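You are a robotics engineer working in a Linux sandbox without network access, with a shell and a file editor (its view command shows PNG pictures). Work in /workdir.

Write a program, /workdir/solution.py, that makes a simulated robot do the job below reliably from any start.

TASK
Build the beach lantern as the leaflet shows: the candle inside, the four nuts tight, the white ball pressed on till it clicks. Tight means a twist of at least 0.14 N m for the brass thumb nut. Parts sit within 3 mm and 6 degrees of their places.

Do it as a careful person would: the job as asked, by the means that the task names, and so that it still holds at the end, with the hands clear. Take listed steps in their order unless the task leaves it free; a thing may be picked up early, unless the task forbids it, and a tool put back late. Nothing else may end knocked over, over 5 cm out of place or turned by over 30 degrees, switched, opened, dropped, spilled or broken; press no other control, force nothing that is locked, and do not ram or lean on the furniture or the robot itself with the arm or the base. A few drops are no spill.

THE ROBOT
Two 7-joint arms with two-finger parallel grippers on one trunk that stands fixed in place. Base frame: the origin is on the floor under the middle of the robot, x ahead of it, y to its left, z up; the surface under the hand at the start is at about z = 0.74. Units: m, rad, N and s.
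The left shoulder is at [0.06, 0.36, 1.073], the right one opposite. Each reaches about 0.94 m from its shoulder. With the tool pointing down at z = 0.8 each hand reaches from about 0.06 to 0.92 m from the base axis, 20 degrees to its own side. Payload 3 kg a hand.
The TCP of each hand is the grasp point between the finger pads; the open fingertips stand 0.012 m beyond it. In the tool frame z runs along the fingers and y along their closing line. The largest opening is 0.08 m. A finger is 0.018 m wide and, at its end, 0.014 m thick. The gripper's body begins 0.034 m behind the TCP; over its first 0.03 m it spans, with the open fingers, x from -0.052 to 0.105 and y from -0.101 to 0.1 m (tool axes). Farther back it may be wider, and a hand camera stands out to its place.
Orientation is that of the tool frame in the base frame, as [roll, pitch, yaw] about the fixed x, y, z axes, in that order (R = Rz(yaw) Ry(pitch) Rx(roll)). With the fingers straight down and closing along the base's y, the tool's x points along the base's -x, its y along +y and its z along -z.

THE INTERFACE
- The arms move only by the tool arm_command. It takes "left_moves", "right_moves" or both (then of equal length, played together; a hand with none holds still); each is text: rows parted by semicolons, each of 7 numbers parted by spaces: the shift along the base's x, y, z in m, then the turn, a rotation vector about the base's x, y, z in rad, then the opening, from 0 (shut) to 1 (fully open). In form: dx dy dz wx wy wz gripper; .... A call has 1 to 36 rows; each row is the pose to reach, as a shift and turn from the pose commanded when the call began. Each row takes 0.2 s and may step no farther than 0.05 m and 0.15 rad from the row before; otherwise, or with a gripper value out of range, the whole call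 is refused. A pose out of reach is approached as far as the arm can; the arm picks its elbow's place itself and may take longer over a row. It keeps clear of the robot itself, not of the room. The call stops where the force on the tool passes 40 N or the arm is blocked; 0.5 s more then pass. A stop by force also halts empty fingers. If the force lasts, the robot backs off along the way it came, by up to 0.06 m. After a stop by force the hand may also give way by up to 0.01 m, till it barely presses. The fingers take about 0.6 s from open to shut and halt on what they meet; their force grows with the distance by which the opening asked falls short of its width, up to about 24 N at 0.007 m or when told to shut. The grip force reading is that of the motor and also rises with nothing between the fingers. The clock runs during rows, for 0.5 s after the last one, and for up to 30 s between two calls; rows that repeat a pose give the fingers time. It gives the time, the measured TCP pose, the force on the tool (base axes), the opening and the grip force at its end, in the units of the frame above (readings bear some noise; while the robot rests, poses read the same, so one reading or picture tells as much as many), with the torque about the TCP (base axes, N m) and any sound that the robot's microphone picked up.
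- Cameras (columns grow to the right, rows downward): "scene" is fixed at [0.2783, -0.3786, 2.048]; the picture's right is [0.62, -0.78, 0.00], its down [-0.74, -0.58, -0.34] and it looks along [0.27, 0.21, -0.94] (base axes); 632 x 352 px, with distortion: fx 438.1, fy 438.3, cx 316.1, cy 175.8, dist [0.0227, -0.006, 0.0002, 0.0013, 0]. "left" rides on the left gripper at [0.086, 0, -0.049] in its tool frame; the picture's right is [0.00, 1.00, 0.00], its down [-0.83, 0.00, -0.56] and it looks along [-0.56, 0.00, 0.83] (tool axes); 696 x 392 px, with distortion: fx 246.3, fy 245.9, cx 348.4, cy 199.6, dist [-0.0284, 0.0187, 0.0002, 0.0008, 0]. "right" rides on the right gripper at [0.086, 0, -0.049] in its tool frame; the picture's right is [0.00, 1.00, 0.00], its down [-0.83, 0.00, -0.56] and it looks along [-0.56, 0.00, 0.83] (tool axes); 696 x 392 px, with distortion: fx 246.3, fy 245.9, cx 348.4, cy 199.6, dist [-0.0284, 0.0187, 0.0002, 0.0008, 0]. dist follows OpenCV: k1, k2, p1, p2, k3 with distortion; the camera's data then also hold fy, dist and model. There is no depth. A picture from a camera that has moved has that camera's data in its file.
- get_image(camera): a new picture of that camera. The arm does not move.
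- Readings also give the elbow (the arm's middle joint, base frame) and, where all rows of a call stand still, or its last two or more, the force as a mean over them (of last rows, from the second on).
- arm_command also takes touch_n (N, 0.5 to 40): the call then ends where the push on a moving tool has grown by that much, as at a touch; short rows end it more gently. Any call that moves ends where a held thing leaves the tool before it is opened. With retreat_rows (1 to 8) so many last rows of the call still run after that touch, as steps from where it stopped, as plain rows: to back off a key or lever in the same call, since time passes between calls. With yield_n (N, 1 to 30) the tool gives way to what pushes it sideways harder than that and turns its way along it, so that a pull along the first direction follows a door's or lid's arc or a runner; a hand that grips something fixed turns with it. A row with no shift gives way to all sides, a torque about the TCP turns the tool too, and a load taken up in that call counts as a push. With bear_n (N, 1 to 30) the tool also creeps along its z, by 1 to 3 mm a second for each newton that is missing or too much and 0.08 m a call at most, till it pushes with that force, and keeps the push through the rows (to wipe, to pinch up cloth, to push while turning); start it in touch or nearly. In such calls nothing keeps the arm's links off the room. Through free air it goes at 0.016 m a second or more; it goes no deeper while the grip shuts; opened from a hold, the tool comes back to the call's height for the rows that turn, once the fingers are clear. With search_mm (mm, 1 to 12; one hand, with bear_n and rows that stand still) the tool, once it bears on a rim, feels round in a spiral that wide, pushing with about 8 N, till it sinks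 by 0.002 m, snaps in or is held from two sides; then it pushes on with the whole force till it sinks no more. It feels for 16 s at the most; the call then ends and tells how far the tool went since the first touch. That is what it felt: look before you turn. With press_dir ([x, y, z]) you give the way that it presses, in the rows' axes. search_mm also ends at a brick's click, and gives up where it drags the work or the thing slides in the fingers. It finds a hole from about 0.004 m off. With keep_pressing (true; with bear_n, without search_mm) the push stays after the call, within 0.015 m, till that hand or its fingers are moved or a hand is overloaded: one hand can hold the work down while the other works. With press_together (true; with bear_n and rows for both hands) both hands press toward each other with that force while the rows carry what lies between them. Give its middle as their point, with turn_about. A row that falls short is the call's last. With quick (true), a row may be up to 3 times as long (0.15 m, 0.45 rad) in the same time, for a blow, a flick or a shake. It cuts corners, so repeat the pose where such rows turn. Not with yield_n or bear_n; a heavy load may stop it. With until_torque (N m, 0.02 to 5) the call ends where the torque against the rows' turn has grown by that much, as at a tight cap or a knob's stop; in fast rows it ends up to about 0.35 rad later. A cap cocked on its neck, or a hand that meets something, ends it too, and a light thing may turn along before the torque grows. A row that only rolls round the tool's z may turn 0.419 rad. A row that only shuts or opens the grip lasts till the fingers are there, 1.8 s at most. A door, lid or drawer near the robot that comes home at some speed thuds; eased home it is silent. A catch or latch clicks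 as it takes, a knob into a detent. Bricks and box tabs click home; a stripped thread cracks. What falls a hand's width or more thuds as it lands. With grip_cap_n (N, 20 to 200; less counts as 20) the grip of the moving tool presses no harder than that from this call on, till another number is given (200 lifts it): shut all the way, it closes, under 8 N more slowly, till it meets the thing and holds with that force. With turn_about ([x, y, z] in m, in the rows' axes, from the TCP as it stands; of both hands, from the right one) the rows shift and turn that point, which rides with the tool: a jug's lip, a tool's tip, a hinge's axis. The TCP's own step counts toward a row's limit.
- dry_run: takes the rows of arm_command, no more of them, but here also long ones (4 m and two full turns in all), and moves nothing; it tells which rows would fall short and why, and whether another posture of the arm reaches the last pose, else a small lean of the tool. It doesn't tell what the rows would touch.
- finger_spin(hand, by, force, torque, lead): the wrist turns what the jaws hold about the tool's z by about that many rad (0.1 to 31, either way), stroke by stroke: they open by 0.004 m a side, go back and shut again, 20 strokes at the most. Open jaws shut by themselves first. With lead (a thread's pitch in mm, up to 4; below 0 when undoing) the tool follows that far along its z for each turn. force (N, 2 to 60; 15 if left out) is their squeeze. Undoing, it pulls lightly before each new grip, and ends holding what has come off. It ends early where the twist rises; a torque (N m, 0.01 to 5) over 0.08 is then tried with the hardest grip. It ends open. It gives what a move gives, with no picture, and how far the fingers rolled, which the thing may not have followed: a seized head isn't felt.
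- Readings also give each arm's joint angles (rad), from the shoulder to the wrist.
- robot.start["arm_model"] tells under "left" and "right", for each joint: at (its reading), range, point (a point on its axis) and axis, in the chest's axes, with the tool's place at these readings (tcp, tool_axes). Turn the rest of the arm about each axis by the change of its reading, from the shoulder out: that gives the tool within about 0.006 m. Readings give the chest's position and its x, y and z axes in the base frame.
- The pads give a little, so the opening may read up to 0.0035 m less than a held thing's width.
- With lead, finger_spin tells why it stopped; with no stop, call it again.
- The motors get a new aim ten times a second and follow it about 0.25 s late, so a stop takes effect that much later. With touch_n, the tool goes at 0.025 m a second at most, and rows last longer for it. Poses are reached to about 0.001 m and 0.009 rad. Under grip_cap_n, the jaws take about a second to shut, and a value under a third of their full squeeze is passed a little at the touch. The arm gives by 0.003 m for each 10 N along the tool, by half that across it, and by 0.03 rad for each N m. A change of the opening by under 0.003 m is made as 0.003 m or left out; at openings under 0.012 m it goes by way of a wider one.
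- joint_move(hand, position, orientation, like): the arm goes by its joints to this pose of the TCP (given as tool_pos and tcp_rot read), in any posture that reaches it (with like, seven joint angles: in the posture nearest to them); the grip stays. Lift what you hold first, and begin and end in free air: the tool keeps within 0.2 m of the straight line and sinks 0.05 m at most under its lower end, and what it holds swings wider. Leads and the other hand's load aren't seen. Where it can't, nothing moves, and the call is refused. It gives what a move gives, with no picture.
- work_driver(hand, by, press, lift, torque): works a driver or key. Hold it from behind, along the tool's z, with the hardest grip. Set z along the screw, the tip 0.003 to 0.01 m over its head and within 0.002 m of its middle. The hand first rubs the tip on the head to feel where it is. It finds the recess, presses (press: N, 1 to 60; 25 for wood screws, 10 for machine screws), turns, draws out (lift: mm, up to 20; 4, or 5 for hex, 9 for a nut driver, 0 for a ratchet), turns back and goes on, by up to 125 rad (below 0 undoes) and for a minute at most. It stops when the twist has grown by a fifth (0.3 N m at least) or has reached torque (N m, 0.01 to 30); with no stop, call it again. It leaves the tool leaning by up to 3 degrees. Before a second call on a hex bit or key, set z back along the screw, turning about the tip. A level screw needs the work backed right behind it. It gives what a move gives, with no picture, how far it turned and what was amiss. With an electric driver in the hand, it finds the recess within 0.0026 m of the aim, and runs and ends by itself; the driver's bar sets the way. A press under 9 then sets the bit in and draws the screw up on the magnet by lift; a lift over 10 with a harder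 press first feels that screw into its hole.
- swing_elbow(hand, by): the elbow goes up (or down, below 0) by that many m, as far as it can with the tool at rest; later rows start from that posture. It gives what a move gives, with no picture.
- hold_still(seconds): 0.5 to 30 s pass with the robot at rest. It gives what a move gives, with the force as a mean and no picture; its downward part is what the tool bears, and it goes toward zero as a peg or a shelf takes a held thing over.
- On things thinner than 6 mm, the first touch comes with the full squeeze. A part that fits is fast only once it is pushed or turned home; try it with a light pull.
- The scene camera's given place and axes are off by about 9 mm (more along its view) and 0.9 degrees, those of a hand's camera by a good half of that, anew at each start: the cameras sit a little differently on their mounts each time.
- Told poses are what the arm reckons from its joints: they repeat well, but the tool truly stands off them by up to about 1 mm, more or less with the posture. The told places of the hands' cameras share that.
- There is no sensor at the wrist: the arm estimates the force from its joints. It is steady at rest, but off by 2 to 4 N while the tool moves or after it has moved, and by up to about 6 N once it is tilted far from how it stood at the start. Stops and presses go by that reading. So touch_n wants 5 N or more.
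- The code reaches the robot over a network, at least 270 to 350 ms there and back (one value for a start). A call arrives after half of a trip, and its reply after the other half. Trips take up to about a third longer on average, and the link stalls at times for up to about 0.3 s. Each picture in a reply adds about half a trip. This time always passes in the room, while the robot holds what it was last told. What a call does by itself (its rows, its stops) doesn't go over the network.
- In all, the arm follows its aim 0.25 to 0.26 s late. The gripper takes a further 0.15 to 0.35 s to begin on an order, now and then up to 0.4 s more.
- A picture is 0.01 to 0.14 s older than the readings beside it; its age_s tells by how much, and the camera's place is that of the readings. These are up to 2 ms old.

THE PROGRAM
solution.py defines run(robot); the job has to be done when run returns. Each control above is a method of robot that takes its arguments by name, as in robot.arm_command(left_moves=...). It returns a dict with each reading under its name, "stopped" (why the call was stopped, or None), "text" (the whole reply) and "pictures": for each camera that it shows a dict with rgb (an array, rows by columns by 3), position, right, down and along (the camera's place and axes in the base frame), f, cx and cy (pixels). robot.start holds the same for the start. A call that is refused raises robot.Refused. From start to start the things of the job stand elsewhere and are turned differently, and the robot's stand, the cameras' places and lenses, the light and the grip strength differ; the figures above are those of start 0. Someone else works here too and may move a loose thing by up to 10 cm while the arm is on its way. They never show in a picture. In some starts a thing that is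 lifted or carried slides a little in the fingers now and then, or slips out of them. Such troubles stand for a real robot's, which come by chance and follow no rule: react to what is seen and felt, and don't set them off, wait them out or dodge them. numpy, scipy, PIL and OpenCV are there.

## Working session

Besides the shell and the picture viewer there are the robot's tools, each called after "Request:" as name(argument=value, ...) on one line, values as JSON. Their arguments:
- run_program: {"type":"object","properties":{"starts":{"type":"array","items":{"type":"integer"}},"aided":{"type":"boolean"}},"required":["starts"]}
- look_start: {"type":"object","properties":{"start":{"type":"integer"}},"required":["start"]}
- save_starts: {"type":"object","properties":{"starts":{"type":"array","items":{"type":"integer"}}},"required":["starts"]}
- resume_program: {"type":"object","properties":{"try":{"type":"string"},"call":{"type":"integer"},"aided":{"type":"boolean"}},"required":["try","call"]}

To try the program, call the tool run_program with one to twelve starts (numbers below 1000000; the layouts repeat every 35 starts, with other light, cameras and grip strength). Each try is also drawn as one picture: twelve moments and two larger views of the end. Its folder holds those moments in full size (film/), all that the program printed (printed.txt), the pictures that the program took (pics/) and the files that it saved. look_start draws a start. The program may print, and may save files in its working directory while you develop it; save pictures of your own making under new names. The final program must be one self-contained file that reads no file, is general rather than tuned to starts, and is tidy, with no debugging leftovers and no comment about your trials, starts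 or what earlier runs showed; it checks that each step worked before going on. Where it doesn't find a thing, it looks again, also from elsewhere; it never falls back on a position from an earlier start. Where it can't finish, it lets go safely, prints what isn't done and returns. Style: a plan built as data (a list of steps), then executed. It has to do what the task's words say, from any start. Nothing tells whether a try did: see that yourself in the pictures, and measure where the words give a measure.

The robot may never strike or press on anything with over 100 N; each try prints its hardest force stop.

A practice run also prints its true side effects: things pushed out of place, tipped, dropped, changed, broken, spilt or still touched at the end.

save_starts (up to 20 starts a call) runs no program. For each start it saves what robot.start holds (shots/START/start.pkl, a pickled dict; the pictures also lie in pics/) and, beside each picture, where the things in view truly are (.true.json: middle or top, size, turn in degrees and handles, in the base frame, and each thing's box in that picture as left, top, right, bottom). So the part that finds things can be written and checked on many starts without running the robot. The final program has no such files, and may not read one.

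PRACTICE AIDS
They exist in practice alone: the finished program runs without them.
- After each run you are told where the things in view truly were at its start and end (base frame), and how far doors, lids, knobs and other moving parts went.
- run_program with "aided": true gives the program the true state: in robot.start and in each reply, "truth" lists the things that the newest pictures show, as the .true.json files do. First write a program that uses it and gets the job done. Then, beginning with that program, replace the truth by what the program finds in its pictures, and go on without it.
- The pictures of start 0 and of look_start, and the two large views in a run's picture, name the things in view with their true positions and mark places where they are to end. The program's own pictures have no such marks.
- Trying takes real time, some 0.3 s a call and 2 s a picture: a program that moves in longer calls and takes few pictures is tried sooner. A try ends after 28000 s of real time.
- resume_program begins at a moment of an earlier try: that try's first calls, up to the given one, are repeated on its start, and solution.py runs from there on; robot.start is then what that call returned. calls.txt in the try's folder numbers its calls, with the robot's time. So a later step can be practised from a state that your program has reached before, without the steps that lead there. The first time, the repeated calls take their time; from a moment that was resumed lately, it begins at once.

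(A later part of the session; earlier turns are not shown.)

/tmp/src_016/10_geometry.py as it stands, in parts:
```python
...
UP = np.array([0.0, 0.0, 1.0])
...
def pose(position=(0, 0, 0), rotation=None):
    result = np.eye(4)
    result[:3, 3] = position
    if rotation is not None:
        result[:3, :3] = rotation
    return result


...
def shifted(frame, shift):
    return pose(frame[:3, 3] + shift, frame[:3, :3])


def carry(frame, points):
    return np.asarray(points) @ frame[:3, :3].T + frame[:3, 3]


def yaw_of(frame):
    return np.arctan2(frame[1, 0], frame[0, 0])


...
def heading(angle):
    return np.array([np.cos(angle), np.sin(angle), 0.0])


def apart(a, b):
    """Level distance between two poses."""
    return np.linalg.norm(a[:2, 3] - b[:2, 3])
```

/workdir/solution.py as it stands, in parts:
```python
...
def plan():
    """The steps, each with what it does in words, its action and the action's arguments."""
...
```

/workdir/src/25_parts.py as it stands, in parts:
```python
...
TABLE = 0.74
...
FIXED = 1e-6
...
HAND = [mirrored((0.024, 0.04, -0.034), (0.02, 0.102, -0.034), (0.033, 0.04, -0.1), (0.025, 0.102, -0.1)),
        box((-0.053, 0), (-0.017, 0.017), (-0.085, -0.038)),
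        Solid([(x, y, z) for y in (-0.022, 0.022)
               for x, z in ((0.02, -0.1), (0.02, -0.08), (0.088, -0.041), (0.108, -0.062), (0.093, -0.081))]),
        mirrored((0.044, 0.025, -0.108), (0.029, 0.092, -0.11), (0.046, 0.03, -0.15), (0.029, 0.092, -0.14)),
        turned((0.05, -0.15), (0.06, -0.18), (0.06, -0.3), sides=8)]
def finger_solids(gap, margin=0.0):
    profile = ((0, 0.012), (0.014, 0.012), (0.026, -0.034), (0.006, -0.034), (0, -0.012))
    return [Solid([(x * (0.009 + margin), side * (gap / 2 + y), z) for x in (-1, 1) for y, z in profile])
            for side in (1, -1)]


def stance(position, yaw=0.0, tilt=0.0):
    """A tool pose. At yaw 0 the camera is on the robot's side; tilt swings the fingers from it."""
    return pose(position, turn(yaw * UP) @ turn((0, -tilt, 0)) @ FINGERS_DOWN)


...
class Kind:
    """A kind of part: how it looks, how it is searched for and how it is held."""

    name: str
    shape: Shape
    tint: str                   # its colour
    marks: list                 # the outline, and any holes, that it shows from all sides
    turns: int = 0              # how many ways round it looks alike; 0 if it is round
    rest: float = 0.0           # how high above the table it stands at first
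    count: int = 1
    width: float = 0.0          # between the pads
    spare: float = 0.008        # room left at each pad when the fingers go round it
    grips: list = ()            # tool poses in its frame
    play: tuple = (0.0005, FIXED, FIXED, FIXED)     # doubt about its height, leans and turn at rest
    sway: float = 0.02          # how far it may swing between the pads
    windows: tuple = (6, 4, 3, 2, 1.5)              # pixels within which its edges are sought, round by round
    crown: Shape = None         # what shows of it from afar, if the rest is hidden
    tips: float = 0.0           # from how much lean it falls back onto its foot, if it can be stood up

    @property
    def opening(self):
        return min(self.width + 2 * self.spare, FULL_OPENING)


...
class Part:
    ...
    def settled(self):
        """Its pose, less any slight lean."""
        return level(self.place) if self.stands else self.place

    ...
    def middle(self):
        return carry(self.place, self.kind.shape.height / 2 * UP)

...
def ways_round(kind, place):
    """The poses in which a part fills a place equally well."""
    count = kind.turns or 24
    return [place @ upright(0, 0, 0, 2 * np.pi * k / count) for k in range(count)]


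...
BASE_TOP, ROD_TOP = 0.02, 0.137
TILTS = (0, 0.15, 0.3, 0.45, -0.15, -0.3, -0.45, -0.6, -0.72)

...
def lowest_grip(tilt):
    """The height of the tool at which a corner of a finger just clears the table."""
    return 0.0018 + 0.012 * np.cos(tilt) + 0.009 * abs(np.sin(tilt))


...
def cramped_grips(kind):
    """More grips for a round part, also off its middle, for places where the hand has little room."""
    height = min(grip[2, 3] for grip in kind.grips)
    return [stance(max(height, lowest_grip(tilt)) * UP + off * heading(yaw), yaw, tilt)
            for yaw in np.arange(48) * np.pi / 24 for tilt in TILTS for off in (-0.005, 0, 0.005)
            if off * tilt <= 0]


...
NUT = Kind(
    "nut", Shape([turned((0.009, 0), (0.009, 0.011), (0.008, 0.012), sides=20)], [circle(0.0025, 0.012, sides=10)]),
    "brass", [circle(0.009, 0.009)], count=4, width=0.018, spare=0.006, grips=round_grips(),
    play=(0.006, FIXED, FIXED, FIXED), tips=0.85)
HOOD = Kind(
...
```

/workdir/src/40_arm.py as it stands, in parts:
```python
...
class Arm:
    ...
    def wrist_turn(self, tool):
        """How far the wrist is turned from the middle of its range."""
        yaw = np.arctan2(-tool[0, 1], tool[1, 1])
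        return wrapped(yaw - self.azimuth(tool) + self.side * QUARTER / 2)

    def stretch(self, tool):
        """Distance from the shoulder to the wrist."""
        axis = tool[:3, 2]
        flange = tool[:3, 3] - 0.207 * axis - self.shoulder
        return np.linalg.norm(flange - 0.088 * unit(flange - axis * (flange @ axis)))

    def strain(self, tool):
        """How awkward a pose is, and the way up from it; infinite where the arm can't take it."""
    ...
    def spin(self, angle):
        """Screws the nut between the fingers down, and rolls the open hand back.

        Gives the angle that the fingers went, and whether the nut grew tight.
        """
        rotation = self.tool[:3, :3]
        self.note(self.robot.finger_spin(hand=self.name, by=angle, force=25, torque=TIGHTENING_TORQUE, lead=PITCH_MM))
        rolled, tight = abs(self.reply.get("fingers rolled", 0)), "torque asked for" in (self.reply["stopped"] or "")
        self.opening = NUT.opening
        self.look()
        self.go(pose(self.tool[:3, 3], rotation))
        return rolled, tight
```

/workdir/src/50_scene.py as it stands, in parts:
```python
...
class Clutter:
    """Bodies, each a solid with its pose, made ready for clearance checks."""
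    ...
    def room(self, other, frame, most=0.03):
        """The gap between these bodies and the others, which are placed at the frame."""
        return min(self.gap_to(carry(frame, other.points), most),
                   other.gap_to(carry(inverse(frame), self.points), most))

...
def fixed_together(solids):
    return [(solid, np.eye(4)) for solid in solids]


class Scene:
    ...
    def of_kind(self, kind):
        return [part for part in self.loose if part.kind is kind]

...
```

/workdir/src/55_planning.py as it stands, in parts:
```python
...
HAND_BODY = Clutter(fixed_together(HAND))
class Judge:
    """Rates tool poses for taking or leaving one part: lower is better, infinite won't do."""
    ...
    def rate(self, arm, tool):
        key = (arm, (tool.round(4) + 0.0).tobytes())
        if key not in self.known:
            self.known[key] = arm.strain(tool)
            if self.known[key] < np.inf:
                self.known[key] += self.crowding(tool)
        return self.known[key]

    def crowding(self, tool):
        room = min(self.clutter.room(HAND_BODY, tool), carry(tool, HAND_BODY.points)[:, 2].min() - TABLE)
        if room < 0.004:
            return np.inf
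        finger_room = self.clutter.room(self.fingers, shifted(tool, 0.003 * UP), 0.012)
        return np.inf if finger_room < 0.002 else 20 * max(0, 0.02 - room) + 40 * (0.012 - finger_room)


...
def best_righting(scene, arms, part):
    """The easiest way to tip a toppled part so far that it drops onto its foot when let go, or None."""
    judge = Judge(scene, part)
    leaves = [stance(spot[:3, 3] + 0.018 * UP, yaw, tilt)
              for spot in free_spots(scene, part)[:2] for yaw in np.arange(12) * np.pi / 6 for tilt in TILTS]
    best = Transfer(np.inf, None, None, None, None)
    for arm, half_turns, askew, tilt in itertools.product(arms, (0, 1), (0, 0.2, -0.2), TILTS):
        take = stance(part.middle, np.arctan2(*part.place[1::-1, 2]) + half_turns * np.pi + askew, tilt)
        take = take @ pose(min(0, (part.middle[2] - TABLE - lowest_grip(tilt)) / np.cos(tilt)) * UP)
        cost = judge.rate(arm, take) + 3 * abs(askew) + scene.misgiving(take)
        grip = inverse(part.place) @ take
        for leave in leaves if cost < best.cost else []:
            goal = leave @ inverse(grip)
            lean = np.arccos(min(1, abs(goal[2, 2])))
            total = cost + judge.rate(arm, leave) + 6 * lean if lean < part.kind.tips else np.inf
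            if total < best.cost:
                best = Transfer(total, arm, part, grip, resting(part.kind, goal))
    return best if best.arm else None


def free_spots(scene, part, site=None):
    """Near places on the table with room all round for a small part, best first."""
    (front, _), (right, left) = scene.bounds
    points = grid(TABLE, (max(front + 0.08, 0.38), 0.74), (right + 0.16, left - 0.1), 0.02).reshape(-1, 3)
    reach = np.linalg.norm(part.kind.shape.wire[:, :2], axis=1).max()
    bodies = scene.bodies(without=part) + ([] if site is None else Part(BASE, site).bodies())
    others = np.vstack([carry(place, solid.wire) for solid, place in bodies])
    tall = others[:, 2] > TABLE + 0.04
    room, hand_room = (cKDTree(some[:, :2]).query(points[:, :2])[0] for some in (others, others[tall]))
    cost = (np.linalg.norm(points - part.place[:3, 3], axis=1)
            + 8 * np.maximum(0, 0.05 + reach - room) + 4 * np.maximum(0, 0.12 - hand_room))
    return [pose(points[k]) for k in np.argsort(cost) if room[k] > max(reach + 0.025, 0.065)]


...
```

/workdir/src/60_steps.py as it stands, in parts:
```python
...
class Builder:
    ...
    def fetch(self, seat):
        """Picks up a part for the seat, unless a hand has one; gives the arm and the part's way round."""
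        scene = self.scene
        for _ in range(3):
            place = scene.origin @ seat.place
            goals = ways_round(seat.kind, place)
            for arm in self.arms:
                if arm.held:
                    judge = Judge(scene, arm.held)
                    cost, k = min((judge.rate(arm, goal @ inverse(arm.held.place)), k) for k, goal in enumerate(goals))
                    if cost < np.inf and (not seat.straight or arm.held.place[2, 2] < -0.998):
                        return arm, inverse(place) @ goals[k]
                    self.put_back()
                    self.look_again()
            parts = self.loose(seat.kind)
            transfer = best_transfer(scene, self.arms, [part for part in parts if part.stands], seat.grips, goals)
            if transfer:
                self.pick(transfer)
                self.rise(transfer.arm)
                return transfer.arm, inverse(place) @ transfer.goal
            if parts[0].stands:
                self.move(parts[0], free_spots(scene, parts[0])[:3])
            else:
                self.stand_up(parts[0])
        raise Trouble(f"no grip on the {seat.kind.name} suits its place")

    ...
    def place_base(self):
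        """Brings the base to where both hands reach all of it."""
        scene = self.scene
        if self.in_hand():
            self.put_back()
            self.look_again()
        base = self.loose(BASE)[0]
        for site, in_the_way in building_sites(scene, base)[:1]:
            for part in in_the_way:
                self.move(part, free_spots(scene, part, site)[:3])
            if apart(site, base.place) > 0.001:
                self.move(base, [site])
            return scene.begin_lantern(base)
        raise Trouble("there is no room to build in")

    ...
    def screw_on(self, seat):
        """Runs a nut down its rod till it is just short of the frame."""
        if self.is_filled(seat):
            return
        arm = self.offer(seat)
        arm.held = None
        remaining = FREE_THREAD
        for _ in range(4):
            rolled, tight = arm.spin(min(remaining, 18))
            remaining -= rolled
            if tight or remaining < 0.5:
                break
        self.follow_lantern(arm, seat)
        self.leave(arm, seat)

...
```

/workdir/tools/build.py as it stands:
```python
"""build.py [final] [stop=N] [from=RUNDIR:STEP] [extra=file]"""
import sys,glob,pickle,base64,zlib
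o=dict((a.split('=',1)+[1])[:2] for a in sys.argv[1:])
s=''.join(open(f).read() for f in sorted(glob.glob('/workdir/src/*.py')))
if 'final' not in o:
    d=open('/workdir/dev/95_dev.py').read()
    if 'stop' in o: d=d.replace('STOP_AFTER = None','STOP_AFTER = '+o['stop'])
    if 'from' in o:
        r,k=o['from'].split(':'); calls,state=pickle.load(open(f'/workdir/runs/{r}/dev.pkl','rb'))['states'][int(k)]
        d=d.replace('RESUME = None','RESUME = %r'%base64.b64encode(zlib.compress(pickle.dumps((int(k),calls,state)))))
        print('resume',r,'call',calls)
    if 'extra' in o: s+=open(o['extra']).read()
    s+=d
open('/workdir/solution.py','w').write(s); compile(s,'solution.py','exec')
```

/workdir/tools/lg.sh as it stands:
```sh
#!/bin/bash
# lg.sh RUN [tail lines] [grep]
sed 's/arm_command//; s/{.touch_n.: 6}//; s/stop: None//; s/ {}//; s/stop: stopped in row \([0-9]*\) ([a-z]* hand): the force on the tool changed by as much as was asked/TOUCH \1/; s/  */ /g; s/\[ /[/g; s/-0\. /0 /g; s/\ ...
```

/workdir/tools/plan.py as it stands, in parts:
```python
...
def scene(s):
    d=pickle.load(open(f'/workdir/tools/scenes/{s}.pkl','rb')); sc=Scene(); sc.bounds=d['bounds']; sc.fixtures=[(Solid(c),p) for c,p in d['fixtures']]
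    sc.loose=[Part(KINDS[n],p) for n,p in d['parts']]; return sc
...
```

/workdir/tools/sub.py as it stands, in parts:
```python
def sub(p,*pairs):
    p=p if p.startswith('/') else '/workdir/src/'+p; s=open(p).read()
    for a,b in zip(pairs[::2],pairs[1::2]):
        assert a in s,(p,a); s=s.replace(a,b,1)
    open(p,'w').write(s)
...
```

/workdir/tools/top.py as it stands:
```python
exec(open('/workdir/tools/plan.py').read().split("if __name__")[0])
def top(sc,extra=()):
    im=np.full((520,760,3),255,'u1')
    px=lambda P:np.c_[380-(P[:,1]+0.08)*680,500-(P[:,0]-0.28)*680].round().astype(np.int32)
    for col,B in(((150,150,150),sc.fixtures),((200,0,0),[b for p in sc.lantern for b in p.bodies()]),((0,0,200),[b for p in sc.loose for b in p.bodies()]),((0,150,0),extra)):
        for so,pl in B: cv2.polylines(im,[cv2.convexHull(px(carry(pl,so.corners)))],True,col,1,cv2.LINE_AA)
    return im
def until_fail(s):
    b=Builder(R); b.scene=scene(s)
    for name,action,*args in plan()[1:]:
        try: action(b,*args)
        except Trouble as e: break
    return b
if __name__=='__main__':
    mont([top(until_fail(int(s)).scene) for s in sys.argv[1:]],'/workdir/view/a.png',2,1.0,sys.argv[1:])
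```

```bash
cd /workdir; cat > /tmp/q.py <<'EOF'
import sys; sys.argv=sys.argv[:1]; __name__='x'
exec(open('/workdir/tools/top.py').read())
HS=[Clutter(fixed_together([s])) for s in HAND]
for lay in (0,18,31):
  b=until_fail(lay); p=b.scene.of_kind(NUT)[0]; J=Judge(b.scene,p); print(lay,p.middle,p.place[:3,2],b.scene.fixtures[0][1][:3,3])
  out=[]
  for a in b.arms:
   for yaw in (np.arange(48)*np.pi/24 if p.stands else [np.arctan2(*p.place[1::-1,2])+h*np.pi+k for h in(0,1) for k in(-.3,-.15,0,.15,.3)]):
    for tilt in np.arange(-0.825,0.6,0.075):
     for off,rake in itertools.product((-0.005,0,0.005),(0,0.02,-0.02)):
      if off*tilt>0: continue
      t=pose((*p.middle[:2],TABLE))@stance(lowest_grip(tilt)*UP+off*heading(yaw),yaw,tilt)@pose((0,rake,0))
      if a.stretch(t)>0.73 or carry(t,HAND_BODY.points)[:,2].min()-TABLE<0.004: continue
      r=J.clutter.room(HAND_BODY,t)
      if r>-0.002:
        fr=J.clutter.room(Clutter(fixed_together(finger_solids(0.03+2*abs(rake)))),shifted(t,0.003*UP),0.012)
        if fr>0: out.append((a.strain(t)<99,rake==0,round(r*1e3,1),a.name,round(np.degrees(yaw)),round(tilt,2),off,rake,'fr %.1f'%(fr*1e3),'bind',int(np.argmin([J.clutter.room(h,t) for h in HS])),round(a.stretch(t),3),round(a.stretch(shifted(t,(0.99-t[2,3])*UP)),3),round(a.wrist_turn(t),2)))
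  for key in ((True,True),(True,False),(False,True)):
    for o in sorted([o for o in out if o[:2]==key],reverse=True)[:3]: print('  ',*o)
EOF
python3 /tmp/q.py
```

```text
0 [ 0.883 -0.343  0.746] [-0.  0.  1.] [ 0.846 -0.102  0.74 ]
   True True 5.4 right 60 0.52 -0.005 0 fr 9.4 bind 1 0.703 0.691 0.25
   True True 3.7 right 52 0.52 -0.005 0 fr 7.0 bind 2 0.693 0.679 0.12
   True True 2.3 right 60 0.45 -0.005 0 fr 9.3 bind 1 0.707 0.697 0.25
   True False 15.0 right 52 0.52 -0.005 -0.02 fr 7.0 bind 1 0.709 0.696 0.13
   True False 8.9 right 45 0.45 0 -0.02 fr 1.7 bind 0 0.708 0.696 -0.0
   True False 8.7 right 45 0.45 -0.005 -0.02 fr 5.3 bind 2 0.705 0.693 0.0
   False True 7.1 right 75 0.52 -0.005 0 fr 11.9 bind 1 0.726 0.717 0.51
   False True 6.2 right 68 0.52 -0.005 0 fr 10.5 bind 1 0.714 0.704 0.38
   False True 4.5 right 240 -0.75 0.005 0 fr 7.9 bind 2 0.696 0.675 -2.9
18 [ 0.86  -0.008  0.746] [-0.  0.  1.] [ 0.896 -0.079  0.74 ]
   True True 9.6 right 195 -0.6 0.005 0 fr 5.7 bind 1 0.708 0.682 2.2
   True True 8.0 right 210 -0.6 0.005 0 fr 1.8 bind 1 0.708 0.682 2.47
   True True 7.8 right 180 -0.68 0.005 0 fr 9.3 bind 0 0.709 0.681 1.94
   True False 10.5 right 180 -0.6 0.005 0.02 fr 10.0 bind 1 0.705 0.681 1.96
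   True False 10.2 right 202 -0.6 0.005 -0.02 fr 5.1 bind 1 0.708 0.682 2.31
   True False 10.2 right 188 -0.6 0.005 0.02 fr 7.2 bind 1 0.704 0.679 2.09
   False True 17.0 right 22 0.37 -0.005 0 fr 2.2 bind 0 0.729 0.716 -0.81
   False True 16.3 right 15 0.37 -0.005 0 fr 4.6 bind 0 0.729 0.717 -0.94
   False True 14.8 right 202 -0.45 0.005 0 fr 2.8 bind 0 0.72 0.703 2.33
31 [0.742 0.061 0.749] [ 0.915 -0.403  0.012] [ 0.835 -0.06   0.74 ]
   True True 27.8 left -7 -0.0 0 0 fr 2.4 bind 0 0.666 0.668 1.08
   True True 27.8 left -15 -0.0 0.005 0 fr 3.3 bind 0 0.671 0.673 0.93
   True True 27.8 left -15 -0.0 0 0 fr 2.3 bind 0 0.666 0.668 0.93
   True False 27.8 right 156 -0.0 0.005 0.02 fr 1.0 bind 0 0.703 0.705 1.4
   True False 27.8 right 156 -0.0 0 0.02 fr 2.6 bind 0 0.706 0.708 1.4
   True False 27.8 right 148 -0.0 0.005 0.02 fr 1.5 bind 0 0.702 0.704 1.24
   False True 27.8 right 139 -0.0 0.005 0 fr 2.9 bind 0 0.721 0.723 1.08
   False True 27.8 right 139 -0.0 0 0 fr 4.2 bind 0 0.722 0.724 1.09
   False True 27.8 right -7 -0.0 0 0 fr 2.4 bind 0 0.722 0.724 -1.45
```

```bash
cd /workdir; cat > /tmp/q.py <<'EOF'
import sys; sys.argv=sys.argv[:1]; __name__='x'
exec(open('/workdir/tools/top.py').read())
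b=until_fail(18); p=b.scene.of_kind(NUT)[0]; J=Judge(b.scene,p); a=b.arms[1]
G=[(J.rate(a,p.settled@g),k) for k,g in enumerate(cramped_grips(NUT))]; G.sort(); print(G[:3],np.degrees(yaw_of(p.place)))
g=cramped_grips(NUT)[G[0][1]]
for sp in free_spots(b.scene,p)[:4]: print(sp[:2,3],[(round(a.strain(w@g),1),round(J.crowding(w@g),1)) for w in ways_round(NUT,sp) if a.strain(w@g)<99])
t=p.settled@stance(lowest_grip(-0.6)*UP+0.005*heading(np.radians(195)),np.radians(195),-0.6); print(a.strain(t),J.crowding(t),J.clutter.room(HAND_BODY,t),a.stretch(t))
EOF
python3 /tmp/q.py
```

```text
[(np.float64(3.066480138552419), 510), (np.float64(3.14543861965429), 529), (np.float64(3.3010256486694933), 474)] -5.018318885295129e-11
[ 0.72  -0.002] [(np.float64(1.8), inf), (np.float64(1.7), inf), (np.float64(2.0), inf), (np.float64(1.9), inf), (np.float64(1.8), inf)]
[ 0.72  -0.022] [(np.float64(1.7), inf), (np.float64(1.8), inf), (np.float64(1.9), inf), (np.float64(1.8), inf)]
[ 0.72  -0.042] [(np.float64(1.7), inf), (np.float64(1.8), inf), (np.float64(1.9), inf), (np.float64(1.8), inf)]
[ 0.72  -0.062] [(np.float64(1.7), inf), (np.float64(1.8), inf), (np.float64(1.9), inf), (np.float64(1.8), inf)]
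2.605357672763529 0.4611224657888901 0.009568383726705584 0.7080828741836352
```

```bash
cd /workdir; cat > /tmp/e.py <<'EOF'
exec(open('/workdir/tools/sub.py').read())
sub('25_parts.py','TILTS = (0, 0.15, 0.3, 0.45, -0.15, -0.3, -0.45, -0.6, -0.72)','TILTS = (0, 0.15, 0.3, 0.42, 0.53, -0.15, -0.3, -0.45, -0.6, -0.72)',
'''    tips: float = 0.0           # from how much lean it falls back onto its foot, if it can be stood up
''','','play=(0.006, FIXED, FIXED, FIXED), tips=0.85)','play=(0.006, FIXED, FIXED, FIXED))')
sub('55_planning.py','''    return [pose(points[k]) for k in np.argsort(cost) if room[k] > max(reach + 0.025, 0.065)]
''','''    spots = []
    for k in np.argsort(cost):
        spot = pose(points[k])
        if len(spots) < 6 and room[k] > max(reach + 0.025, 0.065) and all(apart(spot, other) > 0.05 for other in spots):
            spots.append(spot)
    return spots
''','"""Near places on the table with room all round for a small part, best first."""','"""A few places on the table, not far off, with room all round for a small part."""',
'free_spots(scene, part)[:2]','free_spots(scene, part)',
'''"""The easiest way to tip a toppled part so far that it drops onto its foot when let go, or None."""''',
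'''"""The best way to tip a toppled part toward upright, so that it drops onto its foot when let go, or None."""''',
'(0, 0.2, -0.2), TILTS)','(0, 0.15, -0.15, 0.3, -0.3), TILTS)',
'''            lean = np.arccos(min(1, abs(goal[2, 2])))
            total = cost + judge.rate(arm, leave) + 6 * lean if lean < part.kind.tips else np.inf
''','''            total = cost + judge.rate(arm, leave) + 7 * np.arccos(min(1, abs(goal[2, 2])))
''')
sub('60_steps.py','free_spots(scene, parts[0])[:3]','free_spots(scene, parts[0])','free_spots(scene, part, site)[:3]','free_spots(scene, part, site)',
'''        for _ in range(3):
            place = scene.origin''','''        for _ in range(4):
            place = scene.origin''')
EOF
python3 /tmp/e.py; timeout 570 python3 tools/plan.py 2>&1 | cut -c1-200 | grep -E "/|FAIL|STR" | head -24
```

```text
0 move ndle 0.49,-0.05|site 0.51,0.01|move nut 0.81,-0.03|move nut 0.88,-0.34|nut r4.6/6 9s
1 site 0.44,0.04|move ndle 0.84,-0.50|pane l2.6/30 7s
2 move nut 0.49,-0.03|site 0.51,0.02|hood r2.3/14 6s
3 site 0.52,-0.02|move ball 0.88,-0.46|ball r2.9/11 5s
4 site 0.44,0.04|hood r4.4/21 6s
5 site 0.49,0.05|nut r8.0/8|STRETCH0.72|right 89>21|hood r2.9/30 6s
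9 site 0.47,0.03|move nut 0.87,-0.12|nut r2.6/30|hood r3.7/9 7s
10 move nut 0.88,-0.30|nut r3.3/6 6s
12 site 0.44,-0.08|right 31>1|move nut 0.90,-0.30|nut r3.0/18|move ball 0.85,-0.37 9s
13 site 0.44,-0.08|move nut 0.90,-0.34|nut r3.1/5|hood r2.9/22 8s
16 site 0.52,-0.02|move nut 0.82,-0.05|nut r2.3/30 9s
17 site 0.46,0.05|move nut 0.88,-0.35|nut r2.7/6 8s
18 site 0.51,0.01|move nut 0.78,0.03|nut l3.2/4|move nut 0.86,-0.01|nut r4.9/10|right 30>4|hood r2.9/17 10s
21 site 0.52,-0.04|rame r2.4/30|move nut 0.87,0.27 6s
22 site 0.46,0.03|move nut 0.88,0.24|nut l2.5/11 7s
23 move nut 0.52,0.01|site 0.47,-0.03|nut r7.2/7|right 32>26 8s
26 move nut 0.46,0.04|site 0.49,0.03|move ball 0.69,-0.55|ball r2.4/5 7s
27 move cup 0.50,-0.09|site 0.51,-0.07|move nut 0.89,0.23|nut l3.7/7|move ball 0.89,-0.41|ball r2.3/30 6s
28 site 0.48,-0.02|move ball 0.90,-0.40|ball r3.3/13 5s
31 move nut 0.47,0.03|site 0.48,0.04|move ndle 0.90,-0.37|ndle r3.1/20|nut l8.1/18|right 89>41 11s
32 site 0.48,-0.03|move cup 0.90,-0.34|cup r3.4/7|move ndle 0.90,-0.43|ndle r2.3/30|move ball 0.81,-0.04 10s
33 site 0.44,-0.08|move cup 0.88,-0.36|cup r2.6/8 8s
```

```bash
cd /workdir; python3 tools/build.py; python3 -m pyflakes solution.py 2>&1 | head; python3 -c "
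exec(open('solution.py').read()); print(len(plan()))"
```

```text
python3.13: No module named pyflakes
25
```

Request:
run_program(starts=[35,40,64])

```text
start 35: the program ran to its end; ended at 2433 s after 797 calls; force stops 0; side effects: none; picture: runs/018_start35/film.png
truly, at the start (base frame, m): lantern base middle [0.628, -0.096, 0.809], turned -86.0 degrees; grooved post middle [0.66, 0.034, 0.802], turned -82.0 degrees; sea-glass pane middle [0.756, 0.054, 0.795], turned -3.0 degrees; grooved post middle [0.653, 0.083, 0.802], turned -82.0 degrees; sea-glass pane middle [0.759, 0.104, 0.795], turned -3.0 degrees; grooved post middle [0.646, 0.133, 0.802], turned -82.0 degrees; sea-glass pane middle [0.762, 0.154, 0.795], turned -3.0 degrees; grooved post middle [0.639, 0.182, 0.802], turned -82.0 degrees; sea-glass pane middle [0.765, 0.204, 0.795], turned -3.0 degrees; brass candle cup middle [0.486, -0.144, 0.749], turned 26.0 degrees; cream votive candle middle [0.489, -0.053, 0.769], turned -21.0 degrees; top frame middle [0.744, -0.299, 0.745], turned -102.0 degrees; copper hood middle [0.634, -0.442, 0.768], turned 156.0 degrees; brass thumb nut middle [0.604, 0.258, 0.746], turned -80.0 degrees; brass thumb nut middle [0.81, -0.028, 0.746], turned 147.0 degrees; brass thumb nut middle [0.883, -0.343, 0.746], turned -138.0 degrees
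truly, at the end (base frame, m): lantern base middle [0.502, 0.0, 0.809], turned -97.0 degrees; grooved post middle [0.45, -0.041, 0.808], turned -7.0 degrees; grooved post middle [0.543, -0.052, 0.808], turned 83.0 degrees; sea-glass pane middle [0.497, -0.046, 0.809], turned -7.0 degrees; grooved post middle [0.462, 0.053, 0.808], turned -98.0 degrees; sea-glass pane middle [0.457, 0.006, 0.809], turned -98.0 degrees; grooved post middle [0.555, 0.041, 0.808], turned 173.0 degrees; top frame middle [0.502, 0.0, 0.865], turned -97.0 degrees; copper hood middle [0.502, 0.002, 0.891], turned -152.0 degrees; brass thumb nut middle [0.555, 0.04, 0.876], turned -128.0 degrees; brass thumb nut middle [0.462, 0.053, 0.876], turned 125.0 degrees; brass thumb nut middle [0.543, -0.053, 0.876], turned -20.0 degrees; brass thumb nut middle [0.449, -0.041, 0.876], turned 33.0 degrees; white ball middle [0.502, 0.002, 0.919], turned -134.0 degrees
Could not screw nut 3 on: the lantern is not where it was.
The lantern is built.

start 40: the program ran to its end; ended at 1436 s after 524 calls; force stops 0; side effects: none; picture: runs/018_start40/film.png
truly, at the start (base frame, m): lantern base middle [0.679, -0.023, 0.809], turned 88.0 degrees; grooved post middle [0.62, 0.122, 0.802], turned -75.0 degrees; sea-glass pane middle [0.781, 0.091, 0.795], turned -6.0 degrees; grooved post middle [0.608, 0.17, 0.802], turned -75.0 degrees; sea-glass pane middle [0.786, 0.141, 0.795], turned -6.0 degrees; grooved post middle [0.595, 0.219, 0.802], turned -75.0 degrees; sea-glass pane middle [0.791, 0.191, 0.795], turned -6.0 degrees; grooved post middle [0.582, 0.267, 0.802], turned -75.0 degrees; sea-glass pane middle [0.796, 0.24, 0.795], turned -6.0 degrees; brass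 candle cup middle [0.597, -0.238, 0.749], turned -68.0 degrees; cream votive candle middle [0.494, -0.28, 0.769], turned 96.0 degrees; top frame middle [0.774, -0.291, 0.745], turned -96.0 degrees; copper hood middle [0.919, -0.378, 0.768], turned -84.0 degrees; brass thumb nut middle [0.767, -0.144, 0.746], turned -76.0 degrees; brass thumb nut middle [0.613, -0.124, 0.746], turned -15.0 degrees; brass thumb nut middle [0.86, -0.035, 0.749], turned 80.0 degrees
truly, at the end (base frame, m): lantern base middle [0.49, 0.05, 0.809], turned 102.0 degrees; grooved post middle [0.545, 0.014, 0.808], turned 101.0 degrees; sea-glass pane middle [0.536, 0.059, 0.809], turned -79.0 degrees; grooved post middle [0.454, -0.005, 0.808], turned 11.0 degrees; sea-glass pane middle [0.499, 0.004, 0.809], turned 12.0 degrees; grooved post middle [0.434, 0.087, 0.808], turned -78.0 degrees; sea-glass pane middle [0.444, 0.042, 0.809], turned -78.0 degrees; grooved post middle [0.527, 0.106, 0.808], turned -169.0 degrees; sea-glass pane middle [0.481, 0.097, 0.809], turned 12.0 degrees; brass candle cup middle [0.491, 0.05, 0.765], turned -42.0 degrees; cream votive candle middle [0.492, 0.048, 0.788], turned 121.0 degrees; top frame middle [0.49, 0.05, 0.865], turned -78.0 degrees; copper hood middle [0.919, -0.378, 0.768], turned -84.0 degrees; brass thumb nut middle [0.434, 0.086, 0.876], turned 162.0 degrees; brass thumb nut middle [0.453, -0.006, 0.876], turned -174.0 degrees; brass thumb nut middle [0.86, -0.035, 0.749], turned 80.0 degrees
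Could not look over the table: the right hand was stopped on its way.
Could not screw nut 4 on: the nut does not lie as it did.
Could not screw nut 4 on: the nut does not lie as it did.
Could not screw nut 4 on: the nut does not lie as it did.
Could not screw nut 4 on: the nut does not lie as it did.
Could not screw nut 4 on: the nut does not lie as it did.
Not done: screw nut 4 on; tighten nut 1; tighten nut 2; tighten nut 3; tighten nut 4; set the hood into the frame; set the ball on the hood's pin; press the ball till it clicks.

start 64: the program ran to its end; ended at 2043 s after 1037 calls; force stops 0; side effects: none; picture: runs/018_start64/film.png
truly, at the start (base frame, m): lantern base middle [0.403, -0.319, 0.809], turned 118.0 degrees; grooved post middle [0.469, 0.012, 0.802], turned -114.0 degrees; sea-glass pane middle [0.731, 0.03, 0.795], turned -5.0 degrees; grooved post middle [0.489, 0.058, 0.802], turned -114.0 degrees; sea-glass pane middle [0.735, 0.079, 0.795], turned -5.0 degrees; grooved post middle [0.51, 0.103, 0.802], turned -114.0 degrees; sea-glass pane middle [0.739, 0.129, 0.795], turned -5.0 degrees; grooved post middle [0.53, 0.149, 0.802], turned -114.0 degrees; sea-glass pane middle [0.743, 0.179, 0.795], turned -5.0 degrees; brass candle cup middle [0.58, -0.216, 0.749], turned -104.0 degrees; cream votive candle middle [0.494, -0.107, 0.769], turned -164.0 degrees; top frame middle [0.752, -0.304, 0.745], turned -94.0 degrees; copper hood middle [0.796, -0.496, 0.768], turned 77.0 degrees; brass thumb nut middle [0.606, -0.094, 0.746], turned 120.0 degrees; brass thumb nut middle [0.709, -0.104, 0.746], turned 122.0 degrees; brass thumb nut middle [0.692, -0.199, 0.746], turned 57.0 degrees
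truly, at the end (base frame, m): lantern base middle [0.441, -0.099, 0.809], turned 179.0 degrees; grooved post middle [0.489, -0.053, 0.808], turned -177.0 degrees; sea-glass pane middle [0.437, -0.06, 0.884], turned 172.0 degrees; grooved post middle [0.394, -0.146, 0.808], turned 0.0 degrees; sea-glass pane middle [0.488, -0.099, 0.81], turned -91.0 degrees; grooved post middle [0.393, -0.052, 0.808], turned -91.0 degrees; sea-glass pane middle [0.434, -0.283, 0.741], turned -82.0 degrees; grooved post middle [0.487, -0.146, 0.808], turned 88.0 degrees; sea-glass pane middle [0.393, -0.1, 0.809], turned -90.0 degrees; brass candle cup middle [0.441, -0.1, 0.765], turned -106.0 degrees; cream votive candle middle [0.44, -0.102, 0.788], turned -164.0 degrees; top frame middle [0.752, -0.304, 0.745], turned -94.0 degrees; copper hood middle [0.796, -0.496, 0.768], turned 77.0 degrees; brass thumb nut middle [0.606, -0.094, 0.746], turned 120.0 degrees; brass thumb nut middle [0.709, -0.104, 0.746], turned 122.0 degrees; brass thumb nut middle [0.692, -0.199, 0.746], turned 57.0 degrees
Could not slide post 4 over its rod: the right hand was stopped on its way.
Could not slide pane 2 into its grooves: the pane won't go in.
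Could not slide pane 2 into its grooves: the pane won't go in.
Could not slide pane 2 into its grooves: the pane won't go in.
Could not slide pane 2 into its grooves: the pane won't go in.
Could not slide pane 4 into its grooves: the pane won't go in.
Could not slide pane 4 into its grooves: the pane won't go in.
Could not slide pane 4 into its grooves: the pane won't go in.
Could not slide pane 4 into its grooves: the pane won't go in.
Could not slide pane 4 into its grooves: the left hand was stopped on its way.
Not done: slide pane 4 into its grooves; lay the top frame on; screw nut 1 on; screw nut 2 on; screw nut 3 on; screw nut 4 on; tighten nut 1; tighten nut 2; tighten nut 3; tighten nut 4; set the hood into the frame; set the ball on the hood's pin; press the ball till it clicks.
```

```bash
cd /workdir; W=170 tools/lg.sh 018_start35 150 "PROUD|FILLED|RAISED|finger_spin|LANTERN|heard|swing|hardest" | sed "s/{'hand': '[a-z]*', 'by': //; s/, 'force': 25, 'torque': 0.22, 'lead': 0.8}//; s/the twist at the wrist rose to the torque asked for/TIGHT/; s/gap [0-9.]*//; s/fingers rolled/r/"
```

```text
[152 341] PROUD post 0.0
[157 347] f41 FILLED post True 0.92 [0.96 0.88] 238 d 0.3,0.4,-0.3
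[175 391] PROUD post -0.6
[180 397] f50 FILLED post True 0.86 [0.88 0.83] 223 d 1.1,-0.1,0
[200 450] PROUD post 0.0
[205 456] f59 FILLED post True 0.98 [0.99 0.98] 252 d -0.5,0.1,-0.1
[221 492] PROUD pane 0.2
[226 498] f68 FILLED pane True 0.96 [0.96 0.97] 52 d 0,-0.2,-0.2
[242 534] PROUD pane -0.7
[247 540] f77 FILLED pane True 1.00 [1. 1.] 54 d 0.7,0,-0.2
[263 577] PROUD pane -0.4
[268 584] f86 FILLED pane True 1.00 [1. 1.] 54 d 0,0.1,-0.2
[284 620] PROUD pane -0.5
[289 626] f95 FILLED pane True 1.00 [1. 1.] 54 d -0.2,0,-0.3
[291 633] R swing_elbow 0.3} 381.2,-380.1,1050.3 F 1.5,-0.7,-0.5  
[307 665] PROUD top frame -0.0
[312 671] f104 FILLED top frame True 0.70 [0.65 0.75] 180 d 0.3,0,0.4
[337 714] PROUD nut 5.5
[338 778] L finger_spin 18 552.7,60.7,888.4 F 1.4,-1,-0.1  {'r': 17.994, 'strokes
[341 845] L finger_spin 16.006 552.8,60.5,885.1 F 3.6,0,0.4  {'r': 16.005, 'strok
[344 847] f121 LANTERN 512.1,11.7 y4.8
[348 852] f122 FILLED nut True 0.59 [0.57 0.62] 35 d -1.1,-0.6,0.6
[373 896] PROUD nut 5.6
[374 957] R finger_spin 18 466.3,-41.4,886.9 F 0.4,0.3,-0.8  {'r': 17.104, 'stro
[377 1022] R finger_spin 16.896 466.4,-42.1,883.9 F 0.4,-0.9,-1.2  {'r': 16.895,
[380 1026] f139 LANTERN 509.8,7.6 y4.3
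[384 1031] f140 FILLED nut True 0.64 [0.64 0.64] 50 d 0.1,0.5,1.1
[431 1111] RAISED Trouble('the lantern is not where it was')
[438 1128] L swing_elbow 0.3} 710.1,10,1049.4 F 2.6,-0.3,0.9  
[445 1140] L swing_elbow 0.3} 409.6,260.5,1049.2 F 1.8,-1.2,-0.9  
[449 1147] R swing_elbow 0.3} 410.1,-130,1049.8 F 0.7,-0.7,-0.7  
[456 1163] R swing_elbow 0.3} 410.9,-340.1,1049.6 F 0.9,-1.5,-2.4  
[464 1175] PROUD nut 6.2
[465 1238] R finger_spin 18 454.9,56.5,888.8 F 1.2,-1.6,-1.6  {'r': 17.453, 'str
[468 1304] R finger_spin 16.547 453.8,57.7,885.7 F 0.2,-1.3,-1.8  {'r': 16.546, 
[471 1307] f175 LANTERN 504.3,14.5 y3.8
[475 1312] f176 FILLED nut True 0.77 [0.77 0.77] 48 d -0.5,0.7,0.6
[487 1344] R swing_elbow 0.3} 716.6,-271.2,916.8 F -0.4,0.1,-1.8  
[504 1374] R swing_elbow 0.3} 554.2,-29.2,911.7 F 0.5,0.2,-2.2  
[512 1385] PROUD nut 6.0
[513 1448] R finger_spin 18 557,-37.4,889.5 F 0,-0.9,-1.4  {'r': 17.994, 'stroke
[516 1515] R finger_spin 16.006 557.9,-39.1,887.7 F 1.3,-0.8,-2.2  {'r': 16.005,
[519 1517] f196 LANTERN 508.4,6.5 y2.9
[523 1522] f197 FILLED nut True 0.70 [0.76 0.63] 53 d -0.4,0.5,0.9
[524 1524] R swing_elbow 0.3} 557.3,-38.4,917.2 F 0.4,-1.1,-1.9  
[531 1547] L finger_spin 1.0 554.8,54.9,883.8 F 0.4,-0.9,0.5  {'r': 0.995, 'strok
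[534 1550] f204 LANTERN 510.6,6.7 y2.1
[535 1559] L finger_spin 1.0 554.6,54.9,883.7 F 2.5,-0.4,0  {'r': 0.995, 'strokes
[538 1562] f207 LANTERN 510.6,6.7 y2.1
[539 1570] L finger_spin 1.0 554.8,54.9,883.5 F 1.3,-1.2,1.1  {'r': 0.995, 'strok
[542 1573] f210 LANTERN 510.7,6.8 y2.1
[543 1581] L finger_spin 1.0 555.1,54.7,883.4 F 2.1,-0.6,2  {'r': 0.995, 'strokes
[546 1584] f213 LANTERN 510.9,7 y1.9
[547 1602] L finger_spin 1.0 555.4,53.8,882.6 F 0.6,-0.2,1.1  {'r': 0.995, 'strok
[550 1605] f216 LANTERN 511,7.5 y1.6
[551 1621] L finger_spin 1.0 555,54.5,882.5 F 3.4,-1.3,0  {'r': 0.995, 'strokes':
[554 1624] f219 LANTERN 511.1,7.3 y1.4
[555 1637] L finger_spin 1.0 555.9,54.1,882.8 F 2.7,-0.9,-0.2  the twist at the wrist rose to 
[558 1638] f222 LANTERN 511.1,7.1 y1.3
[559 1648] L finger_spin 1.0 555.7,54.4,882.9 F 0.9,-0.1,2.3  {'r': 0.995, 'strok
[562 1651] f225 LANTERN 511.3,7.3 y1.0
[563 1664] L finger_spin 1.0 555.7,54.5,882.5 F 2.8,0,2  the twist at the wrist rose to the to
[566 1666] f228 LANTERN 511.2,7.5 y1.5
[567 1680] L finger_spin 1.0 555.9,54.8,882.4 F 1.1,-0.4,0.2  the twist at the wrist rose to t
[570 1682] f231 LANTERN 510.8,7.5 y1.3
[572 1686] L swing_elbow 0.3} 555.5,54.8,916.4 F 1.1,-0.6,-0.7  
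[578 1701] L finger_spin 1.0 463.9,-40.8,883.8 F 2.2,-0.3,1.2  {'r': 0.995, 'stro
[581 1705] f252 LANTERN 510.7,7.8 y1.5
[582 1715] L finger_spin 1.0 463.6,-40.7,883.8 F 2.9,-1.4,0.1  {'r': 0.995, 'stro
[585 1718] f269 LANTERN 511.1,7.9 y1.0
[586 1728] L finger_spin 1.0 463.5,-40.7,883.7 F 3.1,-2.2,2.2  {'r': 0.995, 'stro
[589 1731] f286 LANTERN 510.7,7.7 y1.1
[590 1742] L finger_spin 1.0 463.4,-40.6,883.7 F 2.4,-1.1,1  {'r': 0.995, 'stroke
[593 1745] f289 LANTERN 511.1,7.9 y1.3
[594 1762] L finger_spin 1.0 463.2,-41.3,883.7 F 2.5,-2.4,1.1  {'r': 0.995, 'stro
[597 1764] f306 LANTERN 510.3,7.3 y1.3
[598 1775] L finger_spin 1.0 462.7,-41,883.5 F 1.6,-0.9,1.1  {'r': 0.995, 'stroke
[601 1779] f309 LANTERN 510.6,7.5 y1.5
[602 1796] L finger_spin 1.0 462.5,-40.9,883.3 F 2,-1.4,1.7  {'r': 0.995, 'stroke
[605 1799] f312 LANTERN 510.2,6.9 y1.1
[606 1812] L finger_spin 1.0 462.9,-41,882.5 F 2.8,-0.2,0.5  the twist at the wrist rose to th
[609 1814] f315 LANTERN 510,6.5 y1.1
[610 1827] L finger_spin 1.0 462.7,-41.6,882.5 F 2.5,-0.5,0.9  the twist at the wrist rose to 
[613 1829] f318 LANTERN 509.3,6.1 y1.0
[615 1834] L swing_elbow 0.3} 462.4,-42.1,916.5 F 2.6,-1.9,0.5  
[621 1849] L finger_spin 1.0 461.3,51.3,883.7 F 2.7,0.1,0  {'r': 0.995, 'strokes'
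[624 1853] f325 LANTERN 509.8,5.5 y0.8
[625 1861] L finger_spin 1.0 460.6,51.7,883.3 F 2.9,-2.1,-0.1  {'r': 0.995, 'stro
[628 1864] f328 LANTERN 509.8,5.7 y0.9
[629 1872] L finger_spin 1.0 460.7,51.7,883.3 F 1.1,-0.7,0.3  {'r': 0.995, 'strok
[632 1875] f331 LANTERN 509.3,5.5 y-0.1
[633 1884] L finger_spin 1.0 460.7,51.8,883.2 F 1.9,-1.7,0.4  {'r': 0.995, 'strok
[636 1887] f334 LANTERN 509.7,5.6 y0.9
[637 1904] L finger_spin 1.0 460.6,51.5,883.5 F 2.3,-0.7,0.7  {'r': 0.995, 'strok
[640 1906] f337 LANTERN 509.6,5.5 y0.5
[641 1923] L finger_spin 1.0 460.5,51.6,883.6 F 4.1,-1.5,1.7  {'r': 0.995, 'strok
[644 1926] f340 LANTERN 509.5,5.4 y0.8
[645 1940] L finger_spin 1.0 461,51.9,883.7 F 3.1,-0.8,0.7  the twist at the wrist rose to the
[648 1941] f357 LANTERN 509.5,5.6 y0.1
[649 1960] L finger_spin 1.0 461,52.1,883.9 F 2.7,-0.8,0.6  {'r': 0.995, 'strokes
[652 1964] f374 LANTERN 509.4,5.5 y-0.0
[653 1976] L finger_spin 1.0 460.9,52.2,884.1 F 2.5,-1.5,0.6  {'r': 0.995, 'strok
[656 1979] f391 LANTERN 509.4,5.7 y-0.1
[657 1998] L finger_spin 1.0 460.6,52.2,884.2 F 2,-1.7,1.8  {'r': 0.995, 'strokes
[660 2001] f394 LANTERN 509.7,5.7 y0.5
[661 2014] L finger_spin 1.0 461,52,884.3 F 1.9,-1.5,0.5  the twist at the wrist rose to the t
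[664 2016] f397 LANTERN 509.6,5.5 y-0.0
[665 2032] L finger_spin 1.0 460.9,52.2,884.3 F 3.6,-0.4,0.6  {'r': 0.995, 'strok
[668 2036] f400 LANTERN 509.6,5.7 y0.1
[669 2052] L finger_spin 1.0 460.9,52.3,884.8 F 3.2,-0.7,1.3  {'r': 0.995, 'strok
[672 2056] f403 LANTERN 509.4,5.8 y0.1
[673 2069] L finger_spin 1.0 461.4,52.9,884.5 F 2.4,0.1,0.1  the twist at the wrist rose to th
[676 2071] f420 LANTERN 509.4,5.4 y-0.2
[677 2083] L finger_spin 1.0 461.9,52.9,884.6 F 3.4,-1.9,0.7  {'r': 0.995, 'strok
[680 2086] f423 LANTERN 503.4,0.3 y-6.8
[681 2099] L finger_spin 1.0 461.2,52.7,884.2 F 2.5,0.3,0.3  the twist at the wrist rose to th
[684 2101] f426 LANTERN 503.7,0.3 y-6.7
[685 2119] L finger_spin 1.0 461.4,53.2,884.4 F 3.2,0.1,1.1  {'r': 0.995, 'stroke
[688 2123] f429 LANTERN 503.7,0.4 y-7.0
[689 2136] L finger_spin 1.0 461.7,53.4,884.6 F 3.6,-0.8,0.9  the twist at the wrist rose to t
[692 2138] f432 LANTERN 503.5,0.6 y-7.2
[693 2152] L finger_spin 1.0 461.5,53.7,884.6 F 3.4,0.2,1.1  the twist at the wrist rose to th
[696 2154] f435 LANTERN 503.1,0.7 y-7.3
[703 2173] L finger_spin 1.0 542.7,-52.4,884 F 3,-1,0.7  {'r': 0.995, 'strokes': 
[706 2177] f456 LANTERN 502.8,0.4 y-7.0
[707 2187] L finger_spin 1.0 542.4,-52.2,883.6 F 3.8,-0.9,0.6  {'r': 0.995, 'stro
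[710 2190] f473 LANTERN 503.3,0.8 y-7.0
[711 2200] L finger_spin 1.0 542.6,-52.2,883.9 F 2.4,-1.2,0.6  {'r': 0.995, 'stro
[714 2203] f490 LANTERN 503.4,0.8 y-6.9
[715 2213] L finger_spin 1.0 543,-52.2,883.6 F 3.5,-0.7,1.3  {'r': 0.995, 'stroke
[718 2216] f507 LANTERN 503.1,0.7 y-7.0
[719 2226] L finger_spin 1.0 543,-52.2,883 F 3.4,-1.2,1  {'r': 0.995, 'strokes': 
[722 2230] f524 LANTERN 503,0.9 y-7.2
[723 2239] L finger_spin 1.0 542.8,-52.2,883 F 2.4,-0.2,0.1  {'r': 0.995, 'stroke
[726 2243] f541 LANTERN 503.2,0.8 y-7.2
[727 2252] L finger_spin 1.0 542.7,-52.2,882.9 F 2.3,-0.9,-0.3  {'r': 0.995, 'str
[730 2256] f558 LANTERN 503.2,0.7 y-7.1
[731 2274] L finger_spin 1.0 542.8,-51.9,883.2 F 3.3,-0.7,1.7  {'r': 0.995, 'stro
[734 2278] f575 LANTERN 502.9,0.5 y-7.3
[735 2293] L finger_spin 1.0 542.7,-52.7,883.2 F 3.4,-1.2,1.7  the twist at the wrist rose to 
[738 2295] f592 LANTERN 503,0.2 y-7.1
[739 2311] L finger_spin 1.0 542.3,-53.1,883.1 F 2.4,-0.8,1.2  the twist at the wrist rose to 
[742 2313] f609 LANTERN 503.1,0.5 y-7.3
[744 2320] L swing_elbow 0.3} 541.9,-53.4,916.2 F 4,0.2,1  
[746 2326] R swing_elbow 0.3} 381,-380.3,1050.3 F 0.4,0.3,-2.5  
[762 2358] PROUD hood 0.5
[766 2361] f618 FILLED hood True 0.75 [0.75 0.76] 208 d 0.8,0.2,0.6
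[782 2395] PROUD ball 0.9
[787 2401] f627 FILLED ball True 0.97 [0.97 0.97] 62 d 0.5,0.3,1.4
[795 2426] L {'touch_n': 36} 505.5,0.1,941.8 F 3,-0.2,4.8  TOUCH {'heard': 'snap'}
```

```bash
cd /workdir; head -8 runs/018_start40/log.txt | cut -c1-260; W=170 tools/lg.sh 018_start40 22; echo; grep -n "STEP" runs/018_start64/log.txt | cut -c1-60 | tr '\n' ';'
```

```text
[0 0] STEP 0 look over the table
[15 22] R swing_elbow {'hand': 'right', 'by': 0.3} 380.1,-170.3,1050.2 F -0.3,-0.6,0.3 gap 0.0801  
[30 50] R swing_elbow {'hand': 'right', 'by': 0.3} 671.8,-19.2,929.8 F -0.3,-1.2,-0.3 gap 0.0801  
[33 59] R  {} 387.9,-366.9,1037.4 F 0.2,0.1,0.1 gap 0.0801 stopped in row 13 (right hand): the arm was blocked; the commanded pose is now the measured one {'the right forearm leant on something, up to 100 N': '', 'hardest press of base, trunk or arm so far': '
[33 59] RAISED Trouble('the right hand was stopped on its way')
[33 59] STEP 0 look over the table
[34 60] R swing_elbow {'hand': 'right', 'by': 0.3} 387.8,-366.6,1037.4 F 0.5,-0.4,0.1 gap 0.0801  
[46 78] L swing_elbow {'hand': 'left', 'by': 0.3} 410.3,259.7,1049.1 F -0.2,1,0.2 gap 0.0801  
[464 1285] FOUND hood:919,-378 nut:854,-35 ball:642,-347
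[464 1285] STEP 16 screw nut 4 on
[467 1298] f142 nut 852.9,-36.8,747.5 y169.6 d2.2 sh 0.67 20
[467 1298] nut axis z 1.00 sh 0.51 dark 0.62
[467 1298] RAISED Trouble('the nut does not lie as it did')
[477 1322] L swing_elbow {'hand': 'left', 'by': 0.3} 710.9,159,1049.7 F -0.8,0.3,-0.3 gap 0.0796 
[485 1337] R swing_elbow {'hand': 'right', 'by': 0.3} 409.4,-129.7,1050.2 F -1.9,-2.3,-0.1 gap 0.0801 
[491 1348] FOUND hood:919,-378 nut:854,-34 ball:641,-347
[491 1348] STEP 16 screw nut 4 on
[493 1360] f144 nut 853.1,-36.8,747.6 y171.5 d2.7 sh 0.73 22
[493 1360] nut axis z 1.00 sh 0.49 dark 0.62
[493 1360] RAISED Trouble('the nut does not lie as it did')
[495 1365] R swing_elbow {'hand': 'right', 'by': 0.3} 853.1,-35.1,917.5 F -1.9,-2.8,1.9 gap 0.0304 
[508 1392] L swing_elbow {'hand': 'left', 'by': 0.3} 350.7,279.5,1048.7 F 0,0.8,1.2 gap 0.0796 
[512 1400] R swing_elbow {'hand': 'right', 'by': 0.3} 349.7,-149.8,1050.2 F -1.8,-1.7,0.2 gap 0.0801 
[518 1411] FOUND hood:919,-378 nut:865,-38 ball:642,-347
[518 1411] STEP 16 screw nut 4 on
[521 1425] f146 nut 866,-37.8,750.8 y152.4 d1.1 sh 0.76 22
[521 1425] nut axis z 1.00 sh 0.53 dark 0.56
[521 1425] RAISED Trouble('the nut does not lie as it did')
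[521 1425] STEP 24 take the hands away
[524 1436] END

1:[0 0] STEP 0 look over the table;5:[43 74] STEP 1 bring the base within reach;15:[67 152] STEP 2 set the cup into the base;28:[87 191] STEP 3 stand the candle in the cup;41:[108 232] STEP 4 slide post 1 over its rod;54:[130 275] STEP 5 slide post 2 over its rod;76:[162 332] STEP 6 slide post 3 over its rod;89:[184 378] STEP 7 slide post 4 over its rod;96:[208 426] STEP 7 slide post 4 over its rod;109:[231 480] STEP 8 slide pane 1 into its grooves;123:[253 526] STEP 9 slide pane 2 into its grooves;177:[341 673] STEP 9 slide pane 2 into its grooves;230:[425 833] STEP 9 slide pane 2 into its grooves;283:[508 999] STEP 9 slide pane 2 into its grooves;336:[591 1173] STEP 9 slide pane 2 into its grooves;379:[646 1297] STEP 10 slide pane 3 into its grooves;392:[668 1344] STEP 11 slide pane 4 into its grooves;447:[756 1493] STEP 11 slide pane 4 into its grooves;498:[837 1644] STEP 11 slide pane 4 into its grooves;551:[920 1797] STEP 11 slide pane 4 into its grooves;603:[1003 1964] STEP 11 slide pane 4 into its grooves;630:[1034 2034] STEP 24 take the hands away;
```

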